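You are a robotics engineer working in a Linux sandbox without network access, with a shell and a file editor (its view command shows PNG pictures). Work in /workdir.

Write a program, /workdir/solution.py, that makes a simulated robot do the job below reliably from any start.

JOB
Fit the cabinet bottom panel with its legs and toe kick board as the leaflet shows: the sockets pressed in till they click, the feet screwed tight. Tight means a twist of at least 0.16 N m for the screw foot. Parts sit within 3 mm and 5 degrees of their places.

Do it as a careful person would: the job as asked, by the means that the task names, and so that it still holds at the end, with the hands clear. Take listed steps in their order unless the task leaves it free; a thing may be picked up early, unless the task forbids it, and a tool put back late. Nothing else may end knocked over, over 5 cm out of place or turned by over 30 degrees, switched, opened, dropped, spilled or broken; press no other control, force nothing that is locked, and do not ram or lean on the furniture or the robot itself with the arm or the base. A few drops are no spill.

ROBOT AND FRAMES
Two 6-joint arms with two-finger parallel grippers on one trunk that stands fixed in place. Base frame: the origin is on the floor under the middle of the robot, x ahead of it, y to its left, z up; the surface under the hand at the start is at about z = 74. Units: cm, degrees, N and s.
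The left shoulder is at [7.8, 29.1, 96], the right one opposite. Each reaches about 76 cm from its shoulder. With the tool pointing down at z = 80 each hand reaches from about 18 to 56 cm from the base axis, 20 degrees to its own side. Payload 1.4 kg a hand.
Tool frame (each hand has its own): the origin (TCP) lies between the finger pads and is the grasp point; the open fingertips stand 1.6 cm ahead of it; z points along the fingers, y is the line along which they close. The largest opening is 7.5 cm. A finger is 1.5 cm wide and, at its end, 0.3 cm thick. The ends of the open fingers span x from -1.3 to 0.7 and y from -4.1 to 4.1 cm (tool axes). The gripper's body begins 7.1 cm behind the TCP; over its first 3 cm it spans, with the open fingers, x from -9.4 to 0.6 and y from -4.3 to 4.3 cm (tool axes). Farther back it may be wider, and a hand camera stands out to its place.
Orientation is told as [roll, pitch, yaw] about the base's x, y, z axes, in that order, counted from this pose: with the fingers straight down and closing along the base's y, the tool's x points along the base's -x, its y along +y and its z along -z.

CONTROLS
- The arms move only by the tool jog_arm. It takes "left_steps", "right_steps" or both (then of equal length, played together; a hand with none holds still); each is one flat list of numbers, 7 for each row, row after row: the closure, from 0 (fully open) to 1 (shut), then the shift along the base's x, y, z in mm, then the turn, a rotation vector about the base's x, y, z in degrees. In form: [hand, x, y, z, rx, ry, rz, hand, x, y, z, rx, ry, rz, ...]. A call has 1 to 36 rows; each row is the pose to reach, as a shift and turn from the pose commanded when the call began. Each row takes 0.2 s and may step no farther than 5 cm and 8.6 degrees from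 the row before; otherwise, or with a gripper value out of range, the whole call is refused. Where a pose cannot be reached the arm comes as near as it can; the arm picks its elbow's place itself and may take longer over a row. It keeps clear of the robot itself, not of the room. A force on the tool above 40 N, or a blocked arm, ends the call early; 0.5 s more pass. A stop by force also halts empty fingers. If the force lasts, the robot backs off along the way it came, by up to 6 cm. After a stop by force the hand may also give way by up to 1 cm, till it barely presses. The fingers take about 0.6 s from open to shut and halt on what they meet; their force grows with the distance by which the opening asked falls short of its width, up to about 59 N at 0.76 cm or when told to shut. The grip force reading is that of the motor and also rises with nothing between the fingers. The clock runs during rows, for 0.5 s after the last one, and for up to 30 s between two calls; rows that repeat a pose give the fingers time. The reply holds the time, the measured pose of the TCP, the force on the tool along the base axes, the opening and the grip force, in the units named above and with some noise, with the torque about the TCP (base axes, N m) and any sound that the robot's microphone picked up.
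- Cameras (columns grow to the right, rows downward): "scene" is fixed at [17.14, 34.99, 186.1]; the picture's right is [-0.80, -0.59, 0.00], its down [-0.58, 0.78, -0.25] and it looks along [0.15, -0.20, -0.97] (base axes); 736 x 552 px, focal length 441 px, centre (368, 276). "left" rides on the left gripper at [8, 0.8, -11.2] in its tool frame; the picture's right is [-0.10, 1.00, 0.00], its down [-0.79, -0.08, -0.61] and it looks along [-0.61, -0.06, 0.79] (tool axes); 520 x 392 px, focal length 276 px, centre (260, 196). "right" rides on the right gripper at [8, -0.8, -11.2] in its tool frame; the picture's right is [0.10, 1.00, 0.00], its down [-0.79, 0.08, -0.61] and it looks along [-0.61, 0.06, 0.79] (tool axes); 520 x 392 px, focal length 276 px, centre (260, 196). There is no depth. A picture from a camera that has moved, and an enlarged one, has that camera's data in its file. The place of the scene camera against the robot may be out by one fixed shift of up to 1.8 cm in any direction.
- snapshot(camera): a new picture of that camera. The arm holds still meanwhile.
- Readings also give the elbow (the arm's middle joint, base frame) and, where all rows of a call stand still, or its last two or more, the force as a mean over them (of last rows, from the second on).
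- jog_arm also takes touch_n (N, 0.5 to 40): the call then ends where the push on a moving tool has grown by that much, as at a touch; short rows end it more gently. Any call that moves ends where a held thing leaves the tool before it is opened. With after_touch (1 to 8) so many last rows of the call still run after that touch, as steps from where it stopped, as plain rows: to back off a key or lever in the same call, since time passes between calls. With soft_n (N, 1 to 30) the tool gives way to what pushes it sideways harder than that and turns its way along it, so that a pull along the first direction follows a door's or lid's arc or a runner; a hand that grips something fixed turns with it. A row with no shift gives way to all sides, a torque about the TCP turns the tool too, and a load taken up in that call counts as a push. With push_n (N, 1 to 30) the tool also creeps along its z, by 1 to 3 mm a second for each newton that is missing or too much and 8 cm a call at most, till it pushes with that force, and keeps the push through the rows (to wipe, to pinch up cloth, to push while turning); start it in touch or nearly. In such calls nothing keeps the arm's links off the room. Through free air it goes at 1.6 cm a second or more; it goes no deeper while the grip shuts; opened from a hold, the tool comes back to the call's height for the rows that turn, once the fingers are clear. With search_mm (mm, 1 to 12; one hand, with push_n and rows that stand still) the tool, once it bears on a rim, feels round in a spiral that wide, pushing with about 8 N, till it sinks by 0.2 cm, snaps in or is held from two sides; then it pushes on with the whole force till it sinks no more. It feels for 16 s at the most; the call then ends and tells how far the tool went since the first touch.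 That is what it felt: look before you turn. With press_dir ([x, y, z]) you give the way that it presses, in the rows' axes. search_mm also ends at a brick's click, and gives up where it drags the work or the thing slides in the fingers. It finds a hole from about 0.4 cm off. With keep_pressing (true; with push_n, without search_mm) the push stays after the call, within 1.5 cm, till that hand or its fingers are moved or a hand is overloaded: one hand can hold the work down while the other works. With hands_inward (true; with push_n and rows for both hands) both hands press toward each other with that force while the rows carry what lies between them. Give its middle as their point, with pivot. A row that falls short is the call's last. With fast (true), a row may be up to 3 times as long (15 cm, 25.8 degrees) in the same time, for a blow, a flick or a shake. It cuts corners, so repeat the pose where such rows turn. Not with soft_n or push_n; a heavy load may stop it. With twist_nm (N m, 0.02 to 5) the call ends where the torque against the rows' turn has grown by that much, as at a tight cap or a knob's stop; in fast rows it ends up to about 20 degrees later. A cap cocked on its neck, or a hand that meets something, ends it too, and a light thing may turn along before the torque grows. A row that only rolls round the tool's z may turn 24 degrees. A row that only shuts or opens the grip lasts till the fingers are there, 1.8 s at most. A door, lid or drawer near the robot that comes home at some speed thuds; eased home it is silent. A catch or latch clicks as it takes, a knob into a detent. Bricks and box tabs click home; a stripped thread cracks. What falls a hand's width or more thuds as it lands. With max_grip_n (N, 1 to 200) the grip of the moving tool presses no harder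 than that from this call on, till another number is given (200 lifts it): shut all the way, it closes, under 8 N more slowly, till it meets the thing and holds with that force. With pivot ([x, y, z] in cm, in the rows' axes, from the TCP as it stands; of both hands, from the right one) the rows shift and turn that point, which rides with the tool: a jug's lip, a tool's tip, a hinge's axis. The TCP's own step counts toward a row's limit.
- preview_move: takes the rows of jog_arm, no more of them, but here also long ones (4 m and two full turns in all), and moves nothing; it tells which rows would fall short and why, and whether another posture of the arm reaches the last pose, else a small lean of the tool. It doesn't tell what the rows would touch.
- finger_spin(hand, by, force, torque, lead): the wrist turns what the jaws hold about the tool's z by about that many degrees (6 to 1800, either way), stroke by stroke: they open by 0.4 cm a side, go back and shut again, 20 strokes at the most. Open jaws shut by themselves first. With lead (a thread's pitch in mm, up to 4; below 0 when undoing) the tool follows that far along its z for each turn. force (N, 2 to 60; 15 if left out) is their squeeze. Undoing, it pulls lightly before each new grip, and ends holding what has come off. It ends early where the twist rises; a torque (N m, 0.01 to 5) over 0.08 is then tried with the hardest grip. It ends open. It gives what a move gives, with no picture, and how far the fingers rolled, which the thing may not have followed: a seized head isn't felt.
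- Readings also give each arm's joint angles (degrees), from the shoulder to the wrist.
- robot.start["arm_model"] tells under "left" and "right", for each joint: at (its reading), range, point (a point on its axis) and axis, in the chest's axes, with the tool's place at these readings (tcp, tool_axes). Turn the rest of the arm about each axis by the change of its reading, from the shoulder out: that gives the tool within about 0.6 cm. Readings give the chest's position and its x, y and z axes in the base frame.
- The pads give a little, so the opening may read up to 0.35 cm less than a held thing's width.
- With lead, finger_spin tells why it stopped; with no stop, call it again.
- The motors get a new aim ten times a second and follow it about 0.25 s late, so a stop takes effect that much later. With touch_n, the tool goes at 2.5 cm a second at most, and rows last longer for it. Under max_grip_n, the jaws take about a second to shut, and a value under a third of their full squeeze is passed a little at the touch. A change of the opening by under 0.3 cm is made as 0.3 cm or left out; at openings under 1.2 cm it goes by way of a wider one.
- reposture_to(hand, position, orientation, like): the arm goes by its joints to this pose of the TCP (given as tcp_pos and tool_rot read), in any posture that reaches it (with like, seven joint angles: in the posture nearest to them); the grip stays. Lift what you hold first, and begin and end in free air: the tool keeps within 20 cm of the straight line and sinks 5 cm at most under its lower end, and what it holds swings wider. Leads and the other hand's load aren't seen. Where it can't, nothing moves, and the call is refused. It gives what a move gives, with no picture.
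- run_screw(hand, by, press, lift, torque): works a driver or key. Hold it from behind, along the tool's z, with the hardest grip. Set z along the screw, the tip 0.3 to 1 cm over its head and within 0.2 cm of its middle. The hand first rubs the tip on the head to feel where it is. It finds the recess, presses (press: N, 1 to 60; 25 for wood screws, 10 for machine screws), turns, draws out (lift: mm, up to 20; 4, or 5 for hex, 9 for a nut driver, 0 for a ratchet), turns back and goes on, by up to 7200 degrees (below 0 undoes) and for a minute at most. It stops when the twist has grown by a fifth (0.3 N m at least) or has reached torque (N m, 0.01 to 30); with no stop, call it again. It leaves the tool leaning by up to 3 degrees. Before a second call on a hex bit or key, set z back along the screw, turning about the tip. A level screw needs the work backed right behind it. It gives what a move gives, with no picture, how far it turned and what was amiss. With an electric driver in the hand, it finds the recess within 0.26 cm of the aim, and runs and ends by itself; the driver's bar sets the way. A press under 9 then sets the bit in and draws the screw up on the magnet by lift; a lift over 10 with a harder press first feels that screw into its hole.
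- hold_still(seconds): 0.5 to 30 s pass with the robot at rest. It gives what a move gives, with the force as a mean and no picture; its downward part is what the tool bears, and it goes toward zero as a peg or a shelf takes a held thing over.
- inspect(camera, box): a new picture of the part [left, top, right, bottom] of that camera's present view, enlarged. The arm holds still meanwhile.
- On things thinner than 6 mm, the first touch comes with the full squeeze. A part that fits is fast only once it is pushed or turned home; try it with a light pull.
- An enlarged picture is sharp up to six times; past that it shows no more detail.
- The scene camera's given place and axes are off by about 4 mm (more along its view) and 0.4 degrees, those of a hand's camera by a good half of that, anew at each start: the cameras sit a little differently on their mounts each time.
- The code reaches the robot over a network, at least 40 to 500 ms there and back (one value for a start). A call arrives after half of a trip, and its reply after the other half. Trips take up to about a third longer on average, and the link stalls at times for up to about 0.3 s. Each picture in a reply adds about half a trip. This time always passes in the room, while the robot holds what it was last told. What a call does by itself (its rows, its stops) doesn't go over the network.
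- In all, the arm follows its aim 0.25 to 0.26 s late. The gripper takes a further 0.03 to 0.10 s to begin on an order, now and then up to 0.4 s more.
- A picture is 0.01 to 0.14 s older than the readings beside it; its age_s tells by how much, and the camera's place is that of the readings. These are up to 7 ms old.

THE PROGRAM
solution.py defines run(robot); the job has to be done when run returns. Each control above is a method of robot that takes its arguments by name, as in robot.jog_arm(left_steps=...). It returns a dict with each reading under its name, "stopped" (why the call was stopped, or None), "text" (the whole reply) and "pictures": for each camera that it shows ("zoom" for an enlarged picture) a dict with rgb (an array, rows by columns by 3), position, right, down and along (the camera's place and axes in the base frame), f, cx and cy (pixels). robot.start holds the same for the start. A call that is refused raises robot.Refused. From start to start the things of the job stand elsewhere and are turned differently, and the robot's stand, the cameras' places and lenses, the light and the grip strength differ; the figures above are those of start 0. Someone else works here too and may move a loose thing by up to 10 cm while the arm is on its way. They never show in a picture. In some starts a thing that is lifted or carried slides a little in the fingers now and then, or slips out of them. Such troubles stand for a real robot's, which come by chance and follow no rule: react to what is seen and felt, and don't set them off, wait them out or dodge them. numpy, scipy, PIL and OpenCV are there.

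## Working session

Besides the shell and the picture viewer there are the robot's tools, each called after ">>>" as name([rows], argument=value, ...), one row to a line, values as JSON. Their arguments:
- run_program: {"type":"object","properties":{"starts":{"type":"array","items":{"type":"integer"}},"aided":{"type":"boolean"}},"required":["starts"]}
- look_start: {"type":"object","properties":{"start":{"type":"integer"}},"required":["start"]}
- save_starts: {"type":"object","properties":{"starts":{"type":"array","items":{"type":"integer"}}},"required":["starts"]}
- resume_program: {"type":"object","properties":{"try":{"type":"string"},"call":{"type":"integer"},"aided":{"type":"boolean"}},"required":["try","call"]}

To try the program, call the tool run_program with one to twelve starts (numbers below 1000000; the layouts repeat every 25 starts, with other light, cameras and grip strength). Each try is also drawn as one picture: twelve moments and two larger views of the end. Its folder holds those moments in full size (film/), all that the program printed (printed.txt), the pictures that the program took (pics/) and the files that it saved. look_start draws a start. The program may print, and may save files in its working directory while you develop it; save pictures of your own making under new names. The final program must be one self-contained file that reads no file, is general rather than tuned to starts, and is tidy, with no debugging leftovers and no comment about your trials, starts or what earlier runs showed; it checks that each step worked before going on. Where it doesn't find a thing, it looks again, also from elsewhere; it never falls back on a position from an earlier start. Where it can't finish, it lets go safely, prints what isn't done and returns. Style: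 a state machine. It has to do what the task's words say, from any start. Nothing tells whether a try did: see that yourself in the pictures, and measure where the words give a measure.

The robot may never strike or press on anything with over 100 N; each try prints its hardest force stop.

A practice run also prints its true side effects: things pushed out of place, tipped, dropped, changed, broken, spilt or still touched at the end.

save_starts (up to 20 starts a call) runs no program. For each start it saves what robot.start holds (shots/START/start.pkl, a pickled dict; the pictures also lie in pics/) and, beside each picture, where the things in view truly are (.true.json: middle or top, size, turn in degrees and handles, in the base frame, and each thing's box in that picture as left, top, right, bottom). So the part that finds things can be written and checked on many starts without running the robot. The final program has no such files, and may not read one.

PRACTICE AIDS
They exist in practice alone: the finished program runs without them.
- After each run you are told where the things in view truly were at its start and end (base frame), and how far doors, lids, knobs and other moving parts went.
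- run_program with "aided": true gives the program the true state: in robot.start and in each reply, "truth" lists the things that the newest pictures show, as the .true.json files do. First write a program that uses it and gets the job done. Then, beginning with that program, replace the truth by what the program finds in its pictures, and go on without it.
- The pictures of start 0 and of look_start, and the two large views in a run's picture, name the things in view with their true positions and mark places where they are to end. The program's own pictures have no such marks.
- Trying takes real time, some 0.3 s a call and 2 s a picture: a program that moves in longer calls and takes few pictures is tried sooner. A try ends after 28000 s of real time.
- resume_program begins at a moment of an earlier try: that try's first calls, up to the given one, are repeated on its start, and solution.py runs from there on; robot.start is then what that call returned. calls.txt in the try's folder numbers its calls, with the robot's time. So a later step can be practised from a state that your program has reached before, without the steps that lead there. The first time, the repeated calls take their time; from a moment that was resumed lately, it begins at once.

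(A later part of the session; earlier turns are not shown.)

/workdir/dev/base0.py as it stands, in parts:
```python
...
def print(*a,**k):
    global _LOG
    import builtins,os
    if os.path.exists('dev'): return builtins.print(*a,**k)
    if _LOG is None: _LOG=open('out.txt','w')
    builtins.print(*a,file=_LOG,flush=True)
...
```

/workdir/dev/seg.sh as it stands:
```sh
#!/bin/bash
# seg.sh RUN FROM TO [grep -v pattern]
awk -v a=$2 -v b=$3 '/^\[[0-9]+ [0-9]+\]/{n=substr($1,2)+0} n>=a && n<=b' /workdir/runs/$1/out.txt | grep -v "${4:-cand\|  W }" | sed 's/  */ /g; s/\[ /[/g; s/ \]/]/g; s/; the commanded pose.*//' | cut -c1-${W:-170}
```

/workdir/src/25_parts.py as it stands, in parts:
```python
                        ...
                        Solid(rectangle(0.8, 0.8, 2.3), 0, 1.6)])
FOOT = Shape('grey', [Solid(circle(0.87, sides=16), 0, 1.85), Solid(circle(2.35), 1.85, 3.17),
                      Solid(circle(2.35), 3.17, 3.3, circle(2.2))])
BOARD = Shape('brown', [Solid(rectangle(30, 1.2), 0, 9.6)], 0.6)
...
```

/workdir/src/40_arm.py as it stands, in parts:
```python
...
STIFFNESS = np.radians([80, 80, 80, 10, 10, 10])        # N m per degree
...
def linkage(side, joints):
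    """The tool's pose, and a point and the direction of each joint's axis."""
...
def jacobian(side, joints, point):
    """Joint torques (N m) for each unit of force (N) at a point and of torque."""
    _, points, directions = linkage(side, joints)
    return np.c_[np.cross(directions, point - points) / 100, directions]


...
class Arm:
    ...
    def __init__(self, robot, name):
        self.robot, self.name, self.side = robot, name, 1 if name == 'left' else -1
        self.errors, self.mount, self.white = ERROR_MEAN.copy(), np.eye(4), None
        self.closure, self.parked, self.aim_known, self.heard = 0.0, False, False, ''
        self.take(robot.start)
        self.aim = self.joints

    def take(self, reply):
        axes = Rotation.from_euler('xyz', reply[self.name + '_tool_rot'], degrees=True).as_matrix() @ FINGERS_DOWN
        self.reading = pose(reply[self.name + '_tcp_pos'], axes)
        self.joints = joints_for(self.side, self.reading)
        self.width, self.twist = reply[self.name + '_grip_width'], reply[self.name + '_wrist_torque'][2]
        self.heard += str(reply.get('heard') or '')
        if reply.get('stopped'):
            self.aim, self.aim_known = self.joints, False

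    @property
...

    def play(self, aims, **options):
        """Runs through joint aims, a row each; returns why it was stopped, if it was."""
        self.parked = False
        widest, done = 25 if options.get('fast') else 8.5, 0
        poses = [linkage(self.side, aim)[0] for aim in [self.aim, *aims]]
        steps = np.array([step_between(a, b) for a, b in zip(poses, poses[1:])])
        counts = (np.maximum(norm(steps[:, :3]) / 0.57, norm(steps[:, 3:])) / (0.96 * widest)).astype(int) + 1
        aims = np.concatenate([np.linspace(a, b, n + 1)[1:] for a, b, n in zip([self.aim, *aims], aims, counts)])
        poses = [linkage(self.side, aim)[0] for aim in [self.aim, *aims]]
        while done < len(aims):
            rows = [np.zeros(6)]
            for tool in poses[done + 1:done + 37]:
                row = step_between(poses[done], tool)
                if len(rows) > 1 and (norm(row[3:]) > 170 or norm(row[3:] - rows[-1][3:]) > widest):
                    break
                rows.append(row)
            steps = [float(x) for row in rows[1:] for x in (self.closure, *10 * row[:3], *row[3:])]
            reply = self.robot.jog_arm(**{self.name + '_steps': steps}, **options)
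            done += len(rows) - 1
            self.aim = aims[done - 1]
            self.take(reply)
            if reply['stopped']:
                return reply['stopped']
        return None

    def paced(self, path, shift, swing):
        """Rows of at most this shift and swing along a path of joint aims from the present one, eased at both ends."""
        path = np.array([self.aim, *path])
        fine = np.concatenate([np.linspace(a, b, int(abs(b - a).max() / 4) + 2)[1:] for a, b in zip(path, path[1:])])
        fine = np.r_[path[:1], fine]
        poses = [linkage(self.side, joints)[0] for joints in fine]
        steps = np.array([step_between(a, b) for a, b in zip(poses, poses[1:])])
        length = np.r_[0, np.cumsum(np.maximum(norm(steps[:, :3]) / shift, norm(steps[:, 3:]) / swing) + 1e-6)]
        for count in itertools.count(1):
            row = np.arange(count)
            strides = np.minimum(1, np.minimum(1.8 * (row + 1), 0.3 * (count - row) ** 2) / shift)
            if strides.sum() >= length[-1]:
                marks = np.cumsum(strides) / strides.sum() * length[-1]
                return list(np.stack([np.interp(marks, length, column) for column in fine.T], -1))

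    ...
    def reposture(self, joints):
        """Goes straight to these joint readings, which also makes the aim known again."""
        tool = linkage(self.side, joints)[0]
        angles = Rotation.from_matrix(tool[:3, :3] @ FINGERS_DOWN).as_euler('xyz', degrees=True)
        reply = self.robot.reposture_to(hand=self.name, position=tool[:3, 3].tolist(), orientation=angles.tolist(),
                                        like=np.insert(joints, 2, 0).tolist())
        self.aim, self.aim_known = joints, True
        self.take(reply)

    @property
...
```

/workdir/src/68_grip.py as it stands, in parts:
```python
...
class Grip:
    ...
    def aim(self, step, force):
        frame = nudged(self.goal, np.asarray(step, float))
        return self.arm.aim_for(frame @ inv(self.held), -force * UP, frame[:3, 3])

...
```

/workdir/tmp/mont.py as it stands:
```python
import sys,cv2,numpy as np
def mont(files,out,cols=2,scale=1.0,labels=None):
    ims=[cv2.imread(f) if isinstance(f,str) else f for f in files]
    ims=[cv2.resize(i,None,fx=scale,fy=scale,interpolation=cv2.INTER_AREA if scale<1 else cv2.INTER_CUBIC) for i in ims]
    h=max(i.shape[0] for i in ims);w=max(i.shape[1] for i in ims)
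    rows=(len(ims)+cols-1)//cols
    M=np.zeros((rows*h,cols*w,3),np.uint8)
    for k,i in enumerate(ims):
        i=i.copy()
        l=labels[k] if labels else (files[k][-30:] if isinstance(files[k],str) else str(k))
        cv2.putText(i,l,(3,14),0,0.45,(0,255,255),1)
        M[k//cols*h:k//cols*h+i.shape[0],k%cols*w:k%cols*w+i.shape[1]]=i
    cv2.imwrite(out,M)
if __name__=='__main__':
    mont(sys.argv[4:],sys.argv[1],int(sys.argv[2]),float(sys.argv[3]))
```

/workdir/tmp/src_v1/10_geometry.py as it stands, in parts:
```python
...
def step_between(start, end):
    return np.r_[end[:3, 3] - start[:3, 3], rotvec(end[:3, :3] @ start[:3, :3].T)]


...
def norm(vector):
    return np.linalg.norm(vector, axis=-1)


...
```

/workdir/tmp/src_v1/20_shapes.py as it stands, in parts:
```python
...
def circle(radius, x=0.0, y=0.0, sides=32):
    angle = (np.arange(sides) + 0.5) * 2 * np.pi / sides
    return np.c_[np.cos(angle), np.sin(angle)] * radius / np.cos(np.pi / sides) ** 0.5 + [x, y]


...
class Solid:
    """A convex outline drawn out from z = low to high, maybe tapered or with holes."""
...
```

```bash
cd /workdir && cat runs/023_start2/out.txt | sed 's/  */ /g' | cut -c1-330
```

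```text
[3 9] [32. 30. 70. 50. 92. 0.] lag [ 0.14 0.24 0.17 -0.29 0.01 0.06] [-0.02 -0.14 -0.26 0.04 0.12 -0.09] J [32.0, 29.9, 0.0, 69.7, 50.1, 92.2, 0.1] [-0.7, 1.5, 0.1]
[3 9] ["left joints allow a turn about the tool's z of"] [[120.0, -120.0]]
[4 11] later [ 0.14 0.24 0.17 -0.29 0.01 0.06]
[5 13] [32.3 55.26 45.45 45.42 92.44 0.6 ] lag [ 0.13 0.21 0.1 -0.08 0.04 0.08] [-0.09 -0.1 -0.26 0.11 0.2 -0.05] J [32.3, 55.1, 0.0, 45.5, 45.2, 92.6, 0.7] [-9.1, 6.0, -1.8]
[5 13] ["left joints allow a turn about the tool's z of"] [[120.0, -120.0]]
[6 15] later [ 0.08 0.35 -0.1 0.08 0.01 0.04]
[7 16] [32.22 60.72 35.08 50.29 92.29 0.36] lag [-0.04 0.59 -1.64 0.79 0.1 -0.14] [ 0.19 -0.02 0.26 0.01 -0.3 -0.02] J [32.1, 60.4, 0.0, 36.4, 49.8, 92.1, 0.4] [-8.7, 5.2, -2.4]
[7 16] ["left joints allow a turn about the tool's z of"] [[120.0, -120.0]]
[8 18] later [-0.05 0.57 -1.24 0.72 0.04 -0.23]
[9 19] [32.22 62. 28. 55. 92.29 0.36] lag [ 0.03 -0.2 0.64 -0.68 0.07 -0.12] [ 0.08 -0.06 -0.06 -0.03 -0.27 -0.09] J [32.3, 62.1, 0.0, 27.8, 55.5, 92.3, 0.4] [-6.5, 5.1, -2.4]
[9 19] ["left joints allow a turn about the tool's z of"] [[120.0, -120.0]]
[10 21] later [ 0.01 0.18 0.35 -0.18 0.05 -0.13]
[11 23] [32. 30. 70. 50. 92. 0.] lag [-0.09 -0.06 0.84 -0.75 0.07 -0.1 ] [ 0.04 0.1 -0.33 0.11 -0.03 0.04] J [31.9, 29.9, 0.0, 69.4, 50.5, 91.8, -0.1] [3.7, -2.6, 2.6]
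[11 23] ["left joints allow a turn about the tool's z of"] [[120.0, -120.0]]
[12 25] later [-0.07 -0.11 0.65 -0.81 0.08 -0.08]
[13 27] [32.22 60.72 35.08 50.29 92.29 0.36] lag [ 0.2 -0.81 0.5 -0.69 0.04 0.04] [ 0.06 -0.28 0.63 -0.52 -0.85 -0.15] J [32.2, 61.8, 0.0, 34.2, 51.0, 92.5, 0.5] [9.3, -5.5, 0.3]
[13 27] ["left joints allow a turn about the tool's z of"] [[120.0, -120.0]]
[14 29] later [ 0.08 -0.17 -0.3 -0.03 0.02 0.02]
[15 32] [22.48 62. 48.74 7.41 81.21 -2.34] lag [-0.21 -0.02 -0. -0.12 -0.48 -0.13] [ 0.07 0.11 0.08 -0.16 -0.11 -0.27] J [22.5, 62.2, 0.0, 48.8, 7.5, 81.5, -2.4] [-10.0, 3.7, -0.5]
[15 32] ["left joints allow a turn about the tool's z of"] [[110.0, -120.0]]
[16 34] later [-0.21 0.04 0.11 -0.2 -0.47 -0.14]
[17 35] [22.47 59.5 47.01 11.54 81.21 -2.35] lag [-0.2 -0.34 -0.37 0.34 -0.44 -0.06] [ 0.07 0.1 0.58 -0.29 -0.29 -0.22] J [22.6, 59.7, 0.0, 47.2, 11.3, 81.5, -2.3] [-7.4, 4.0, -1.0]
[17 35] ["left joints allow a turn about the tool's z of"] [[110.0, -120.0]]
[18 37] later [-0.15 -0.24 -0.42 0.3 -0.49 -0.09]
```

```bash
cd /workdir && for r in "022_start0 387 398" "022_start2 595 604" "022_start2 672 682" "022_start2 452 462"; do echo "#### $r"; W=190 dev/seg.sh $r | grep -v "^\[[0-9 ]*\] =="; done
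```

```text
#### 022_start0 387 398
[387 827] inhand [0.32 -0.05 -0.1 -1.04 -2.31 0.04] tight 0.87 0.55 0.94 loose 0.81
[389 831] inhand [-0.04 -0.01 0.01 -0.18 0.05 0.] tight 0.74 0.55 0.79 loose 0.75
[389 831] panel [-0.13 0.01 -0.03 -0.4 -0.09 0.12] 1.00 0.20 0.64
[389 831] mouth [0.32 0.19 0.] [0.42 0.18 0. -0.09 -0.81 -0.] 0.55 0.61 0.49
[389 831] off [-0.59 -0.63 -0.12 -0.38 0.41 -0.11] TRUE [46.1, -1.1, 86.9] yaw -40.0 tilt 3 panel [39.7, 10.0] -90.0
[391 833] inhand [0.05 -0.01 0. -0.27 -0.51 0.01] tight 0.72 0.54 0.79 loose 0.74
[391 833] panel [0.05 -0.02 -0.1 -0.11 0.05 0.19] 1.00 0.19 0.61
[391 833] mouth [0.07 0.15 0.] [0.48 0.28 -0. 1. -3.04 -0.] 0.62 0.67 0.52
[391 833] off [-0.13 -0.05 -0.33 -0.87 -0.34 -0.09] TRUE [46.4, -0.6, 86.5] yaw -40.0 tilt 2 panel [39.7, 10.0] -90.0
[392 839] work -> [-1.25 -0.71 0.12 -1.46 1.68 0.14] F 0.3 4.65
[393 841] press 0.60 5 -> [-1.61 -0.94 -0.06 -0.53 0.61 -0.03] F 3.8 4.65
[393 841] ENTRY foot 0 -0.06 IN 
[394 842] press -0.06 0 -> [-1.65 -0.88 -0.13 0.13 -0.27 -0.] F 0.1 4.65
[397 846] panel [0.03 -0.03 -0.15 -0.09 0.11 -0.01] 0.81 0.24 0.58
[397 846] verify 0.15 1.00 [46.46 -1.74 85.7] TRUE [40.8, -3.5, 77.4] yaw -85.0 tilt 180 panel [39.7, 10.0] -90.0
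#### 022_start2 595 604
[595 1100] inhand [0.17 0.09 -0.07 1.37 1.28 -0.01] tight 0.85 0.48 0.90 loose 0.85
[597 1104] inhand [-0.07 -0.17 0.01 -0.23 -0.15 0.] tight 0.63 0.59 0.64 loose 0.67
[597 1104] panel [0.13 -0.43 0.14 -0.02 0. -0.1] 1.00 0.07 0.09
[597 1104] mouth [0.46 -0.28 0.] [0.45 -0.4 -0. -0.9 0.06 0.01] 0.66 0.81 0.65
[597 1104] off [-0.87 0.8 -0.07 0.37 0.56 0.52] TRUE [56.0, 0.4, 86.9] yaw -116.0 tilt 1 panel [49.8, 9.9] -90.0
[599 1105] inhand [-0.03 -0. 0.01 0.24 0.06 0.] tight 0.80 0.59 0.75 loose 0.75
[599 1105] panel [0.02 -0.11 0.01 0.01 0.02 0.02] 1.00 0.05 0.04
[599 1105] mouth [0.25 -0.06 0.] [0.43 -0.37 -0.05 -2.33 -1.3 0.01] 0.65 0.89 0.68
[599 1105] off [0.08 -0.09 0.24 0.23 -0.24 -0.22] TRUE [56.8, -0.4, 87.1] yaw -117.0 tilt 2 panel [49.8, 9.9] -90.0
[600 1110] work -> [-2.5 1.1 -2.07 2.78 5.82 0.08] F -3.5 4.63
[601 1111] press 0.60 5 -> [-2.15 0.6 0.7 -1.01 -0.18 -0.02] F 2.8 4.63
[601 1111] ENTRY foot 0 0.70 IN 
[602 1113] press 0.70 0 -> [-1.83 0.43 1.4 -0.38 -0.68 0.08] F 0.1 4.63
[604 1116] reply jog_arm {'heard': 'thud'}
#### 022_start2 672 682
[672 1283] inhand [0.04 -0.23 -0.05 0.63 1.02 -0.01] tight 0.96 0.54 0.93 loose 0.96
[674 1286] inhand [0.16 -0.07 -0.05 -0.47 -0.82 0.] tight 0.34 0.58 0.52 loose 0.34
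[674 1286] panel [-0.2 -0.55 0.08 -0.08 0.05 0.16] 0.96 0.07 0.07
[674 1286] mouth [-0.08 -0.11 0.] [0.2 -0.17 -0.07 -0.48 -2.13 0.02] 0.69 0.89 0.65
[674 1286] off [0.24 0.67 0.4 -0.3 -0.64 -0.61] TRUE [56.4, 0.4, 87.3] yaw 33.0 tilt 1 panel [49.8, 9.9] -90.0
[676 1288] inhand [-0.21 -0.1 -0.04 -0.21 0.82 0.] tight 0.41 0.62 0.54 loose 0.41
[676 1288] panel [0.03 -0.14 0.03 -0.01 0.02 0.09] 1.00 0.08 0.07
[676 1288] mouth [-0.02 -0.12 0.] [0.49 -0.32 -0.04 -1.57 -3.84 -0.01] 0.66 0.87 0.64
[676 1288] off [-0.32 0.19 -0.02 -0.19 0.93 0.11] TRUE [56.1, -0.2, 86.8] yaw 33.0 tilt 0 panel [49.8, 9.9] -90.0
[677 1293] work -> [-2.46 1.31 -2.3 3.18 5.66 -0.26] F -3.5 4.63
[678 1294] press 0.60 5 -> [-3.1 1.64 -0.4 0.75 2.1 0.02] F 1.9 4.63
[678 1294] ENTRY foot 0 -0.40 IN 
[679 1296] press -0.40 0 -> [-1.96 0.94 1.1 -1.71 -2.78 0.1] F 1.3 4.63
[682 1299] panel [0.08 -0.02 0. 0.02 0.03 0.1] 1.00 0.10 0.15
[682 1299] verify 0.15 1.00 [57.38 -0.29 85.7] TRUE [49.9, 1.4, 77.4] yaw 129.0 tilt 180 panel [49.8, 9.9] -90.0
#### 022_start2 452 462
[453 784] inhand [0.29 -0.06 -0.22 -0.32 -3.14 -0.01] tight 0.52 0.55 0.59 loose 0.44
[453 784] panel [0.13 0.14 -0.1 0.1 0.01 -0.16] 1.00 0.16 0.56
[453 784] mouth [0.15 -0.3 0.] [0.36 -0.16 -0.01 1.01 -1.6 -0.01] 0.58 0.76 0.54
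[453 784] off [-0.2 0.13 0.19 -0.26 -2.72 -0.02] TRUE [56.3, 20.4, 87.1] yaw -49.0 tilt 1 panel [49.8, 9.9] -90.0
[455 785] inhand [0.1 -0.05 0.01 -0.48 -0.42 -0.] tight 0.62 0.56 0.62 loose 0.65
[455 785] panel [0.02 -0.05 -0.11 0.05 0.02 -0.11] 1.00 0.16 0.55
[455 785] mouth [0.14 -0.3 0.] [0.4 -0.18 -0.01 0.88 -1.93 -0.01] 0.59 0.76 0.53
[455 785] off [0.02 -0.02 0.03 -0.46 -0.4 0.02] TRUE [56.5, 20.3, 87.0] yaw -49.0 tilt 2 panel [49.8, 9.9] -90.0
[456 789] reply jog_arm {'stopped': 'stopped in row 14 (left hand): the force on the tool passed its limit at 40 N (the readings are from after the stop)
[456 789] work -> [1.88 -0.51 2.66 -4.64 0.02 -0.13] F -0.0 4.6
[457 794] work -> [0.3 0.05 0.97 0.49 -0.22 0.21] F 0.4 4.6
[458 795] press 0.67 5 -> [0.4 0.15 1.02 -0.13 -0.48 0.29] F 5.6 4.6
[458 795] ENTRY foot 0 1.02 IN 
[459 796] press 1.02 0 -> [0.27 0.17 0.95 0.12 0.17 0.11] F -0.1 4.6
[462 799] panel [0.2 0.12 0.05 0.01 0.03 0.26] 1.00 0.18 0.65
[462 799] verify 0.85 1.00 [57.77 20.84 85.7] TRUE [56.8, 20.4, 85.7] yaw -48.0 tilt 0 panel [49.8, 9.9] -90.0
```

```bash
cd /workdir && W=170 dev/seg.sh 022_start2 49 100 | grep -v "^\[[0-9 ]*\] ==" | cut -d']' -f2- | head -70
```

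```text
 facing [np.float64(3.0471572404208187), np.float64(0.04203619569658196)]
 missing {}
 move socket [37.48 31.63 75.53] lean 0 False left (3.9, (-0.15, 0.9), 2.6, 2.0) tilt 15 cost 0.2 True [57.65 20.89 74.8]
 seen [0.33 0.07 0.03 0.16 0.01 -0.34] 0.85 1.00 0.82 TRUE [36.7, 31.2, 75.8] yaw 84.0 tilt 0
 grasp [-0.02 -0.04 0.09 -0.02 -0.06 0.03] 3.82 [0.04 -0.05 0.14 -0.33 -0.06 0.05]
 inhand [0.11 -0.04 0.09 0.28 0.15 0.88] tight 0.97 0.73 0.94 loose 0.97
 inhand [-0.03 -0.01 0.01 0.07 0.59 -0.25] tight 0.90 0.71 0.81 loose 0.90
 panel [-0.04 -0.23 -0.04 0.13 -0.07 -0.29] 1.00 0.10 0.49
 off [-0.13 0.29 0.7 -0.31 0.81 -0.41] TRUE [56.6, 20.7, 79.1] yaw 90.0 tilt 1 panel [49.9, 10.0] -90.0
 inhand [-0.04 -0.03 -0.03 -0.2 -0.18 0.23] tight 0.84 0.71 0.80 loose 0.84
 panel [0.01 -0.02 -0.07 0.1 -0.08 -0.04] 1.00 0.10 0.50
 off [-0.12 0.02 -0.15 -0. 0.06 0.18] TRUE [56.6, 20.4, 78.2] yaw 90.0 tilt 1 panel [49.9, 10.0] -90.0
 work -> [0.02 0.01 0.75 0. 0.04 0.21] F 1.7 3.82
 press 0.45 11 -> [0.17 -0.11 0.88 -0.22 -0.25 -0.04] F 11.1 3.82
 ENTRY socket 0 0.88 OUT 
 press 2.10 0 -> [0.11 0.01 2.02 -0.11 0.24 0.09] F -0.0 3.82
 inhand [0. -0.03 -0.02 0.13 0.35 -0.15] tight 0.89 0.70 0.82 loose 0.89
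 panel [0.04 0.1 0.02 0.07 -0.07 0.1] 1.00 0.10 0.49
 off [0.09 -0.13 0.41 0.05 0.59 -0.16] TRUE [56.8, 20.3, 78.8] yaw 90.0 tilt 1 panel [49.9, 10.0] -90.0
 inhand [0.03 0.05 0.02 -0.08 -0.39 0.2] tight 0.82 0.72 0.78 loose 0.82
 panel [0.03 0.13 -0.03 0.1 -0.08 0.11] 1.00 0.10 0.51
 off [-0.32 0.01 -0.4 0.12 0.32 0.19] TRUE [56.4, 20.4, 77.9] yaw 90.0 tilt 1 panel [49.9, 10.0] -90.0
 inhand [0.02 0.02 -0.02 -0.08 0.06 -0.09] tight 0.84 0.71 0.80 loose 0.84
 panel [-0.02 -0.02 -0.03 0.09 -0.06 -0.02] 1.00 0.10 0.50
 off [-0.05 0.06 -0.01 -0.11 0.16 -0.34] TRUE [56.6, 20.5, 78.4] yaw 89.0 tilt 1 panel [49.9, 10.0] -90.0
 work -> [-0.39 -0.05 0.71 0.12 0.83 -0.15] F 1.8 3.82
 press 0.41 11 -> [-0.2 -0.08 0.81 -0.42 -0.35 -0.12] F 11.4 3.82
 ENTRY socket 1 0.81 IN 
 press 0.81 18 -> [-0.16 -0.35 0.9 -0.33 -0.14 -0.35] F 17.7 3.82
 press 0.90 24 -> [-0.21 -0.44 0.81 -0.51 0. -0.37] F 24.1 3.82
 reply jog_arm {'stopped': 'stopped in row 4 (left hand): the arm was blocked
 press 0.81 30 -> [-0.1 -0.22 0.62 -0.06 -0.28 -0.32] F -0.0 3.82
 reply jog_arm {'stopped': 'stopped in row 8 (left hand): the arm was blocked
 press 0.62 36 -> [-0.14 -0.26 0.32 0.11 0.82 -0.38] F -0.0 3.82
 press 2.10 0 -> [-0.76 -0.32 0.63 0. 2.28 -0.21] F -5.7 3.82
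 inhand [-0.03 0.05 -0.01 0.1 -0.15 0.09] tight 0.81 0.71 0.79 loose 0.81
 panel [-0.06 -0.18 -0.18 0.06 -0.01 -0.17] 1.00 0.11 0.52
 off [-0.76 -0.07 -0.72 0.14 2.09 0.05] TRUE [56.0, 20.3, 77.6] yaw 90.0 tilt 1 panel [49.9, 10.0] -90.0
 inhand [0.04 -0.03 0.03 0.09 -0.15 0.19] tight 0.82 0.72 0.79 loose 0.81
 panel [-0.08 0.12 -0.1 0.03 -0.02 0.09] 1.00 0.11 0.52
 off [-0.67 -0.02 -0.79 0.18 2.01 0.25] TRUE [56.0, 20.3, 77.6] yaw 90.0 tilt 1 panel [49.9, 10.0] -90.0
 inhand [-0.01 -0.03 -0.02 0.02 0.05 -0.1] tight 0.81 0.72 0.78 loose 0.81
 panel [0.04 -0.01 -0.12 0.05 -0.05 0.02] 1.00 0.11 0.52
 off [-0.69 -0.02 -0.79 0.16 2.07 -0.36] TRUE [56.0, 20.4, 77.6] yaw 89.0 tilt 1 panel [49.9, 10.0] -90.0
 work -> [-0.09 -0.21 0.74 -0.08 1.08 -0.41] F -0.2 3.82
 press 0.44 11 -> [0.04 -0.32 0.75 -0.25 0.8 -0.59] F 7.3 3.82
 ENTRY socket 2 0.75 IN 
 press 0.75 18 -> [-0.05 -0.4 0.69 -0.16 1.25 -0.59] F 13.5 3.82
 press 0.69 24 -> [-0.15 -0.51 0.26 -0.15 1.75 -0.75] F 16.7 3.82
 reply jog_arm {'stopped': 'stopped in row 3 (left hand): the arm was blocked
 press 0.26 30 -> [-0.18 -0.23 0.51 0.25 1.3 -0.63] F -0.0 3.82
 reply jog_arm {'stopped': 'stopped in row 8 (left hand): the arm was blocked
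 press 0.51 36 -> [-0.18 -0.13 0.34 0.18 0.81 -0.53] F -0.0 3.82
 press 2.10 0 -> [-0.61 -0.13 0.69 0.03 1.54 -0.28] F -4.3 3.82
 inhand [0.01 -0. 0.02 0.18 -0.08 -0.05] tight 0.79 0.72 0.76 loose 0.79
 panel [-0.01 -0.09 -0.17 0.07 -0.03 -0.12] 1.00 0.11 0.52
 off [-0.62 -0.03 -0.75 0.19 1.45 -0.2] TRUE [56.1, 20.4, 77.6] yaw 89.0 tilt 1 panel [49.9, 10.0] -90.0
 inhand [0.01 0.01 0.04 -0.23 0.03 0.02] tight 0.79 0.72 0.79 loose 0.79
 panel [-0.04 0.08 -0.1 0.05 -0.04 0.1] 1.00 0.11 0.52
 off [-0.46 -0.03 -0.8 -0.03 1.7 -0.15] TRUE [56.2, 20.3, 77.6] yaw 89.0 tilt 1 panel [49.9, 10.0] -90.0
 inhand [0.01 0.03 -0.03 0.1 0.11 -0.02] tight 0.81 0.72 0.78 loose 0.81
 panel [0.07 -0.04 -0.1 0.05 -0.05 -0.] 1.00 0.11 0.52
 off [-0.46 -0.03 -0.79 -0.03 1.52 -0.13] TRUE [56.2, 20.3, 77.6] yaw 89.0 tilt 1 panel [49.9, 10.0] -90.0
 work -> [0.39 -0.2 0.71 -0.26 -0.02 0.02] F -0.4 3.82
 press 0.41 11 -> [0.49 -0.46 0.76 -0.3 0.68 -0.35] F 7.7 3.82
 ENTRY socket 3 0.76 IN 
 press 0.76 18 -> [0.39 -0.51 0.7 -0.18 1.26 -0.43] F 13.5 3.82
 press 0.70 24 -> [0.37 -0.55 0.45 -0.25 1.22 -0.46] F 18.6 3.82
 reply jog_arm {'stopped': 'stopped in row 3 (left hand): the arm was blocked
 press 0.45 30 -> [0.2 -0.21 0.39 0.24 1.32 -0.38] F -0.0 3.82
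```

```bash
cd /workdir && python tmp/mont.py tmp/m.jpg 2 0.7 runs/022_start0/k0391_mouth.jpg runs/022_start2/k0676_mouth.jpg runs/022_start2/k0455_mouth.jpg runs/022_start2/k0599_mouth.jpg
```

```text
(no output)
```

View /workdir/tmp/m.jpg

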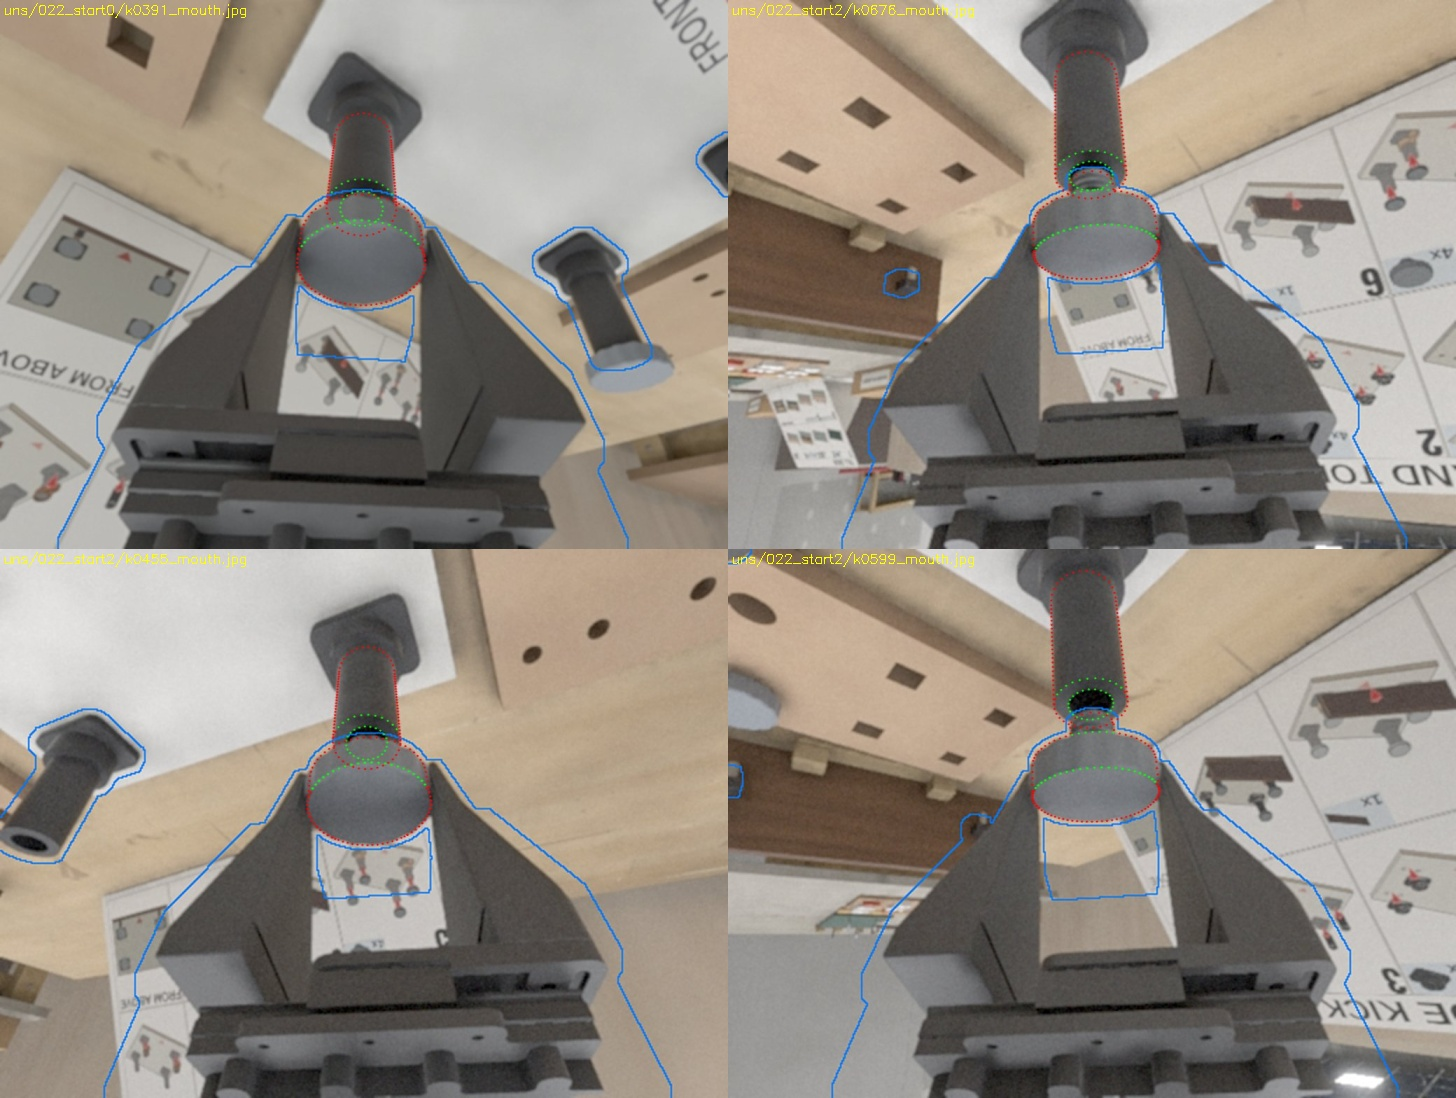

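```bash
cd /workdir && cat > tmp/bias.py <<'E'
import re,glob,sys,numpy as np
np.set_printoptions(precision=2,suppress=True)
ST=[(7,10.5),(7,-10.5),(-4.8,10.5),(-4.8,-10.5)]
def vec(s): return np.array([float(x) for x in s.replace(',',' ').split()])
rows={}
for f in sorted(glob.glob('runs/%s*/out.txt'%sys.argv[1])):
    step=None; mouth=None; last=None
    for l in open(f):
        m=re.search(r"== (\w+) \('(\w+)', (\d)\)",l)
        if m:
            step=(m[2],int(m[3]))
            if m[1]=='ENTER' and last is not None: rows.setdefault(step[0],[]).append(last); last=None
        m=re.search(r'move \w+ .* (left|right) .*tilt (\d+)',l)
        if m: side=1 if m[1]=='left' else -1; tilt=int(m[2])
        m=re.search(r'mouth \[([^\]]*)\]',l)
        if m: mouth=vec(m[1])
        m=re.search(r'^\[(\d+).* off \[([^\]]*)\] TRUE \[([^\]]*)\].*panel \[([^\]]*)\] (\S+)',l)
        if m:
            off,T,P=vec(m[2]),vec(m[3]),vec(m[4]); a=np.radians(float(m[5])+90); R=np.array([[np.cos(a),-np.sin(a)],[np.sin(a),np.cos(a)]])
            seat=P+R@ST[step[1]]; mid={'socket':(0,76.6),'leg':(0,80.6),'clip':(-1.2,79.2),'foot':(0,84.45),'board':(0,0)}[step[0]]
            e=T[:2]-seat-[mid[0],0]-off[:2]; ez=T[2]-mid[1]-off[2]
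            u=seat-[6,30*side]; u/=np.linalg.norm(u); v=np.array([-u[1],u[0]])
            mo=np.zeros(2) if step[0]=='socket' or mouth is None else mouth[:2]
            last=[e@u,e@v,ez,mo@u,mo@v,tilt,step[1],int(m[1])]
for k,r in rows.items():
    r=np.array(r); print(k,len(r),'mean',r[:,:5].mean(0),'sd',r[:,:5].std(0))
    if len(sys.argv)>2 and k in sys.argv[2]: print(r)
E
python tmp/bias.py 022 foot
```

```text
socket 27 mean [-0.07 -0.02  1.65  0.    0.  ] sd [0.1  0.13 0.09 0.   0.  ]
leg 17 mean [-0.01 -0.    2.27  0.1  -0.01] sd [0.1  0.12 0.1  0.07 0.11]
clip 10 mean [ 0.06  0.02  6.66  0.03 -0.05] sd [0.1  0.09 0.16 0.09 0.08]
foot 15 mean [-0.2   0.03  2.35  0.09  0.03] sd [0.15 0.11 0.1  0.1  0.11]
[[ -0.26  -0.02   2.45   0.06   0.04  15.     0.   300.  ]
 [ -0.17   0.06   2.38   0.14   0.08  15.     1.   391.  ]
 [  0.08   0.01   2.29   0.     0.    30.     1.   446.  ]
 [  0.1    0.2    2.13   0.03   0.18  14.     2.   557.  ]
 [ -0.13   0.19   2.34   0.02  -0.05  15.     0.   265.  ]
 [ -0.22  -0.01   2.27   0.12   0.04  23.     1.   356.  ]
 [ -0.11  -0.05   2.2    0.1    0.03  30.     2.   456.  ]
 [ -0.16   0.07   2.32   0.06   0.09  15.     3.   552.  ]
 [ -0.3   -0.14   2.52   0.19  -0.27  15.     0.   455.  ]
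 [ -0.22   0.21   2.41   0.25   0.08  30.     1.   599.  ]
 [ -0.43  -0.02   2.37   0.04  -0.11  30.     1.   676.  ]
 [ -0.35   0.04   2.5    0.02   0.05  15.     0.   280.  ]
 [ -0.37  -0.18   2.42   0.33   0.16  38.     1.   372.  ]
 [ -0.21   0.06   2.31  -0.06   0.02  15.     2.   467.  ]
 [ -0.32  -0.01   2.38  -0.02   0.11  15.     3.   549.  ]]
board 2 mean [-13.68  -3.33  82.79   0.1    0.05] sd [2.32 2.76 0.14 0.01 0.02]
```

```bash
cd /workdir && ls runs/022_start1/k06[2-9]* runs/022_start1/k07* 2>/dev/null | xargs -n1 basename | tr '\n' ' '; ls runs/022_start1/pics | tail -5; ls runs/*/pics/*zoom*.png | awk -F/ '{print $2}' | uniq -c | tr '\n' ' '; ls tmp | head -80 | tr '\n' ' '
```

```text
k0626_pick.jpg k0628_pick.jpg k0630_pick.jpg k0634_hand.jpg k0636_hand.jpg k0642_put.jpg k0644_panel.jpg k0644_world.jpg k0646_pick.jpg k0650_hand.jpg k0653_hand.jpg k0653_panel.jpg k0655_hand.jpg k0655_panel.jpg k0657_hand.jpg k0657_panel.jpg k0664_panel.jpg k0664_verify.jpg 712_right.png
714_right.json
714_right.png
721_right.json
721_right.png
      8 003_start1       3 004_start1      16 006_start0      16 006_start1      16 006_start6       4 007_start0       6 008_start0      10 011_start0       1 012_start0       1 014_start0       1 014_start1       1 014_start3       1 015_start0       1 015_start1       1 015_start3       9 017_start25       9 017_start26       9 017_start27       9 017_start28       9 017_start29       9 017_start30       9 017_start31       9 017_start32       9 017_start33       9 017_start34       5 019_start53       5 020_start37       1 020_start38       5 020_start39       5 020_start42       1 020_start44       5 020_start50       1 020_start52       5 020_start55       5 020_start56       5 020_start57       1 021_start1       5 022_start0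       5 022_start1       6 022_start2       4 022_start6 a.jpg b.jpg bias.py cal1.pkl crop.py grid.py lag1.py lst.py lst.txt m.jpg m1.png m2.png mont.py o1.txt o2.txt p1.py p2.py p3.py p4.py p5.py plan1.py plan2.py src_v1 v1.py v2.py xlag.py 
```

```bash
cd /workdir && python tmp/mont.py tmp/m.jpg 2 0.62 runs/022_start1/k0628_pick.jpg runs/022_start1/k0650_hand.jpg runs/022_start1/k0657_panel.jpg runs/022_start1/k0664_verify.jpg
```

```text
(no output)
```

View /workdir/tmp/m.jpg

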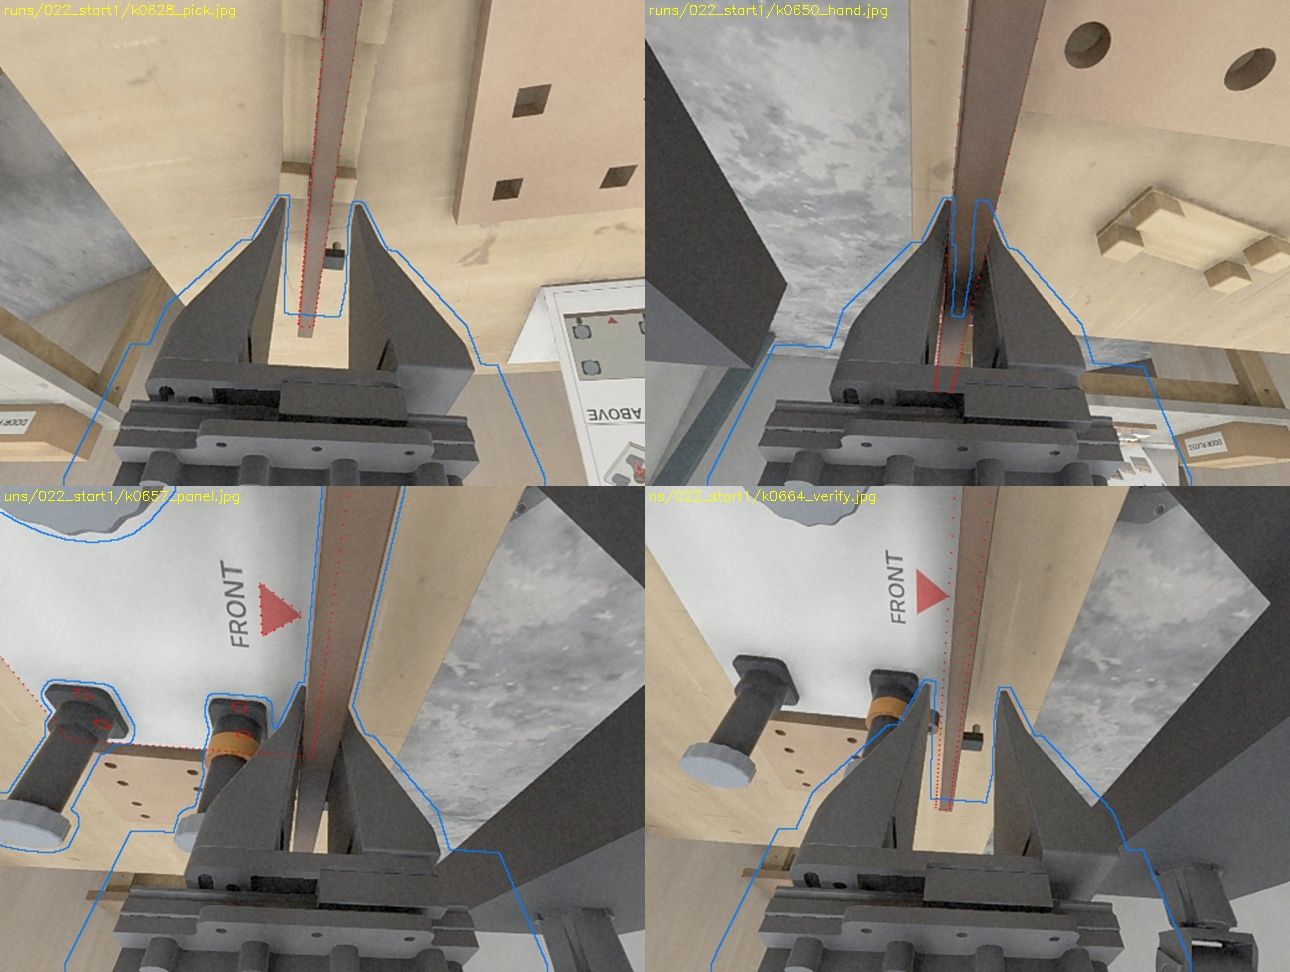

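```bash
cd /workdir && for r in "022_start0 84 89" "022_start0 403 418" "022_start1 334 347" "022_start2 558 561" "022_start2 582 589" "022_start2 716 719"; do echo "#### $r"; W=170 dev/seg.sh $r | grep "move\|seen\|grasp"; done; python tmp/mont.py tmp/m.jpg 3 0.45 runs/022_start0/k0086_pick.jpg runs/022_start0/k0405_pick.jpg runs/022_start0/k0415_pick.jpg runs/022_start1/k033[5-9]_pick.jpg runs/022_start2/k0560_pick.jpg runs/022_start2/k0584_pick.jpg
```

```text
#### 022_start0 84 89
[84 166] move socket [60.96 39.78 75.54] lean 0 False left (3.9, (-0.15, 0.9), 2.6, 2.0) tilt 22 cost 0.5 True [35.09 19.46 74.8]
[86 170] seen [-0.49 -1. -0.06 0.02 -0.01 8.03] 0.01 1.00 0.05 TRUE [59.1, 36.2, 75.8] yaw 59.0 tilt 0
[88 173] move socket [59.14 35.02 75.69] lean 0 False left (3.9, (-0.15, 0.9), 2.6, 2.0) tilt 15 cost 0.2 True [34.95 19.55 74.8]
#### 022_start0 403 418
[403 857] move foot [40.71 -5.07 77.32] lean 0 False right (4.7, (-0.15, 0.9), 2.55, 1.8) tilt 15 cost 2.6 True [46.71 -1.89 82.8]
[405 865] seen [-1.25 0.33 -0.29 0.22 0.5 -0.] 0.21 1.00 0.58 TRUE [40.8, -3.5, 77.4] yaw -85.0 tilt 180
[411 876] move foot [38.64 -5.23 77.38] lean 1 False right (4.7, (-0.15, 0.9), 2.55, 1.8) tilt 15 cost 1.6 True [46.28 -1.71 82.8]
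[413 886] seen [0.53 1.61 0.07 -0.24 -0.7 -0.01] 0.47 0.63 0.54 TRUE [40.8, -3.5, 77.4] yaw -85.0 tilt 180 panel [39.7, 10.0] -90.0
[413 886] move foot [39.15 -3.62 77.44] lean 1 False right (4.7, (-0.15, 0.9), 2.55, 1.8) tilt 16 cost 1.5 True [46.28 -1.71 82.8]
[415 892] seen [-0.01 -0.41 -0.07 0.28 0.39 0.01] 0.45 0.61 0.62 TRUE [40.8, -3.5, 77.4] yaw -85.0 tilt 180 panel [39.7, 10.0] -90.0
[417 897] grasp [-0.2 -0.17 -0.09 0.07 -0.31 -0.16] 0.0 [-0.36 -0.21 -0.19 0.09 0.32 0.05]
#### 022_start1 334 347
[334 647] move foot [27.77 -3.76 75.48] lean 0 False right (4.7, (-0.15, 0.9), 2.55, 1.8) tilt 22 cost 0.7 True [50.53 -4.99 82.8]
[339 660] seen [-0.14 0.16 0.21 0.25 0.42 -0.] 0.39 1.00 0.67 TRUE [28.7, -4.3, 75.6] yaw 25.0 tilt 0 panel [44.6, 5.0] -90.0
[341 663] grasp [0.14 0.01 0.01 -0.07 -0.59 -0.06] 0.0 [0.04 -0.02 -0.15 0.07 0.17 -0.08]
[346 670] move foot [27.85 3.51 75.56] lean 0 False right (4.7, (-0.15, 0.9), 2.55, 1.8) tilt 23 cost 0.7 True [50.73 -4.87 82.8]
#### 022_start2 558 561
[558 1026] seen [-1.21 1.45 -0.44 0.33 -0.12 0.] 0.50 1.00 0.91 TRUE [33.4, -13.3, 75.7] yaw -114.0 tilt 6
[558 1026] move foot [32.67 -11.59 75.07] lean 0 False left (4.7, (-0.15, 0.9), 2.55, 1.8) tilt 38 cost 2.5 True [57.02 0.28 82.8]
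[560 1030] seen [1.68 -2.46 0.24 -0.5 -0.33 -0.] 0.28 0.86 0.63 TRUE [33.4, -13.3, 75.7] yaw -114.0 tilt 6
#### 022_start2 582 589
[582 1071] move foot [33.87 -12.95 75.99] lean 2 False left (4.7, (-0.15, 0.9), 2.55, 1.8) tilt 30 cost 1.1 True [57.15 0.25 82.8]
[584 1076] seen [-0.36 0.71 -0.11 0.05 1.14 -0.01] 0.32 1.00 0.67 TRUE [32.9, -12.7, 75.6] yaw -113.0 tilt 0
[588 1084] move foot [33.18 -11.92 75.53] lean 0 False left (4.7, (-0.15, 0.9), 2.55, 1.8) tilt 30 cost 1.1 True [57.14 0.23 82.8]
#### 022_start2 716 719
[716 1389] move foot [48.54 4.42 77.35] lean 0 False left (4.7, (-0.5, 0.1), 2.55, -9) tilt 7 cost 5.3 False [47.23 10.41 75.8]
[718 1405] seen [0.23 -2.21 -0.01 -0.01 0. 0.] 0.00 0.65 0.00 TRUE [49.9, 1.4, 77.4] yaw 129.0 tilt 180 panel [49.8, 9.9] -90.0
```

View /workdir/tmp/m.jpg

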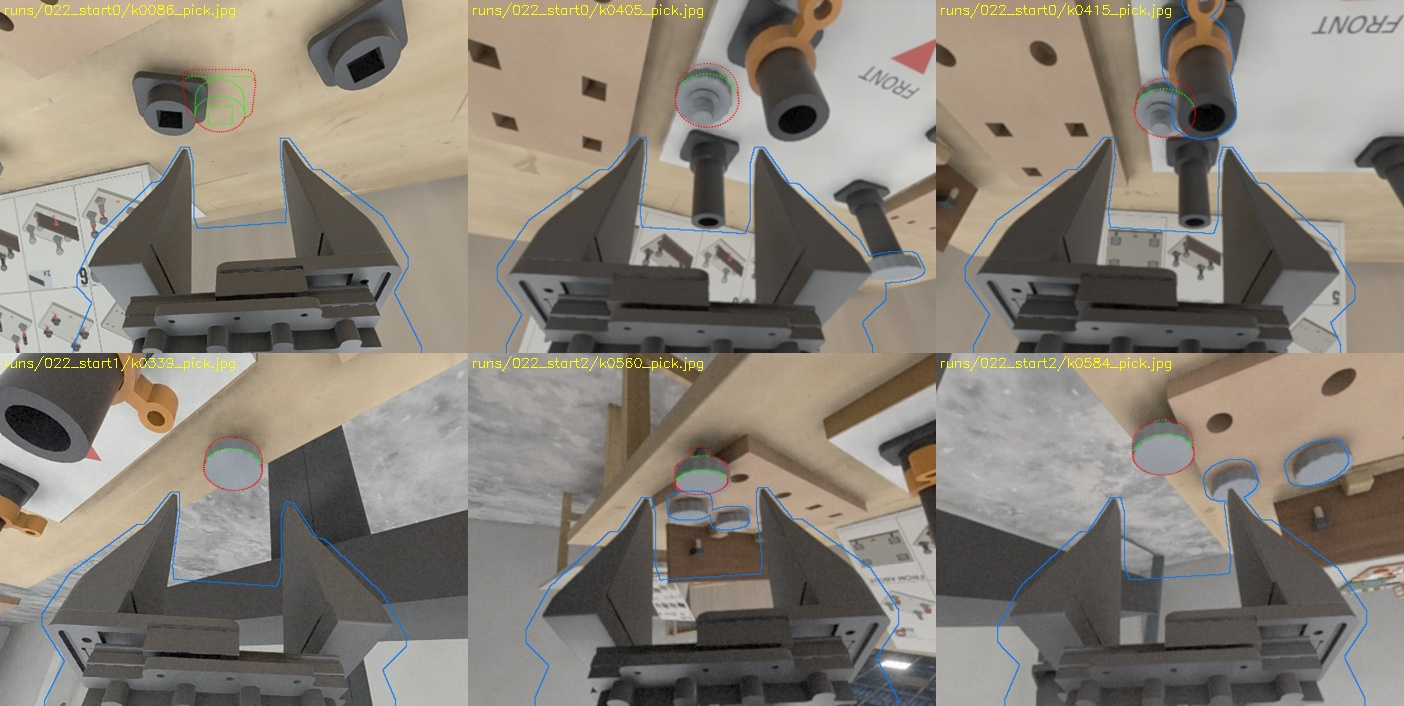

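```bash
cd /workdir && df -h . | tail -1 && du -sh runs && python - <<'E'
import re
def sub(f,a,b,n=1):
    s=open(f).read(); assert s.count(a)>=1,(f,a); assert n==0 or s.count(a)==n,(f,a,s.count(a)); open(f,'w').write(s.replace(a,b))
f='src/40_arm.py'
sub(f,"""        self.closure, self.parked, self.aim_known, self.heard = 0.0, False, False, ''
        self.take(robot.start)
        self.aim = self.joints
""","""        self.closure, self.weight, self.parked, self.aim_known, self.heard = 0.0, 0.0, False, False, ''
        self.take(robot.start)
        self.aim = self.ordered = self.joints
""")
sub(f,"""            self.aim, self.aim_known = self.joints, False
""","""            self.aim, self.ordered, self.aim_known = self.joints, self.joints, False
""")
sub(f,'''    def play(self, aims, **options):
        """Runs through joint aims, a row each; returns why it was stopped, if it was."""
        self.parked = False
        widest, done = 25 if options.get('fast') else 8.5, 0
        poses = [linkage(self.side, aim)[0] for aim in [self.aim, *aims]]
        steps = np.array([step_between(a, b) for a, b in zip(poses, poses[1:])])
        counts = (np.maximum(norm(steps[:, :3]) / 0.57, norm(steps[:, 3:])) / (0.96 * widest)).astype(int) + 1
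        aims = np.concatenate([np.linspace(a, b, n + 1)[1:] for a, b, n in zip([self.aim, *aims], aims, counts)])
        poses = [linkage(self.side, aim)[0] for aim in [self.aim, *aims]]
        while done < len(aims):
''','''    def order_for(self, aim):
        """The joint angles to ask for, so that the weight in the hand brings the arm down to this aim."""
        return aim + self.weight * jacobian(self.side, aim, linkage(self.side, aim)[0][:3, 3])[:, 2] / STIFFNESS

    def strides(self, path):
        """For each step along a path of joint angles: the tool's shift, its swing, and the turn of lift or elbow."""
        poses = [linkage(self.side, joints)[0] for joints in path]
        steps = np.array([step_between(a, b) for a, b in zip(poses, poses[1:])])
        return np.c_[norm(steps[:, :3]), norm(steps[:, 3:]), abs(np.diff(path, axis=0))[:, 1:3].max(1)]

    def play(self, aims, joint_step=90.0, **options):
        """Runs through joint aims, a row or more each; returns why it was stopped, if it was."""
        self.parked = False
        widest, done = 25 if options.get('fast') else 8.5, 0
        orders = [self.ordered, *map(self.order_for, aims)]
        counts = (self.strides(orders) / [0.54 * widest, 0.96 * widest, joint_step]).max(1).astype(int) + 1
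        aims, orders = (np.concatenate([path[:1]] + [np.linspace(a, b, n + 1)[1:] for a, b, n in zip(path, path[1:], counts)])
                        for path in ([self.aim, *aims], orders))
        poses = [linkage(self.side, order)[0] for order in orders]
        while done < len(poses) - 1:
''')
sub(f,"            self.aim = aims[done - 1]\n","            self.aim, self.ordered = aims[done], orders[done]\n")
sub(f,'''        poses = [linkage(self.side, joints)[0] for joints in fine]
        steps = np.array([step_between(a, b) for a, b in zip(poses, poses[1:])])
        length = np.r_[0, np.cumsum(np.maximum(norm(steps[:, :3]) / shift, norm(steps[:, 3:]) / swing) + 1e-6)]
''','''        length = np.r_[0, np.cumsum((self.strides(fine) / [shift, swing, 1.7 * shift]).max(1) + 1e-6)]
''')
sub(f,'''        tool = linkage(self.side, joints)[0]
        angles = Rotation''','''        order = self.order_for(joints)
        tool = linkage(self.side, order)[0]
        angles = Rotation''')
sub(f,'''        self.aim, self.aim_known = joints, True
        self.take(reply)
''','''        self.aim, self.ordered, self.aim_known = joints, order, True
        self.take(reply)

    def settle(self):
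        """After a stop the robot's aim is only roughly known; this sets it anew."""
        if not self.aim_known:
            self.reposture(self.aim)
''')
f='src/25_parts.py'
sub(f,"""Solid(circle(2.35), 1.85, 3.17),
                      Solid(circle(2.35), 3.17, 3.3, circle(2.2))])""","""Solid(circle(2.3), 1.85, 3.17),
                      Solid(circle(2.3), 3.17, 3.3, circle(2.16))])""")
E
sed -n '/def play/,/return None/p' src/40_arm.py | tail -16
```

```text
/dev/vda        252G  2.7G   79G   4% /
1.3G	runs
        poses = [linkage(self.side, order)[0] for order in orders]
        while done < len(poses) - 1:
            rows = [np.zeros(6)]
            for tool in poses[done + 1:done + 37]:
                row = step_between(poses[done], tool)
                if len(rows) > 1 and (norm(row[3:]) > 170 or norm(row[3:] - rows[-1][3:]) > widest):
                    break
                rows.append(row)
            steps = [float(x) for row in rows[1:] for x in (self.closure, *10 * row[:3], *row[3:])]
            reply = self.robot.jog_arm(**{self.name + '_steps': steps}, **options)
            done += len(rows) - 1
            self.aim, self.ordered = aims[done], orders[done]
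            self.take(reply)
            if reply['stopped']:
                return reply['stopped']
        return None
```

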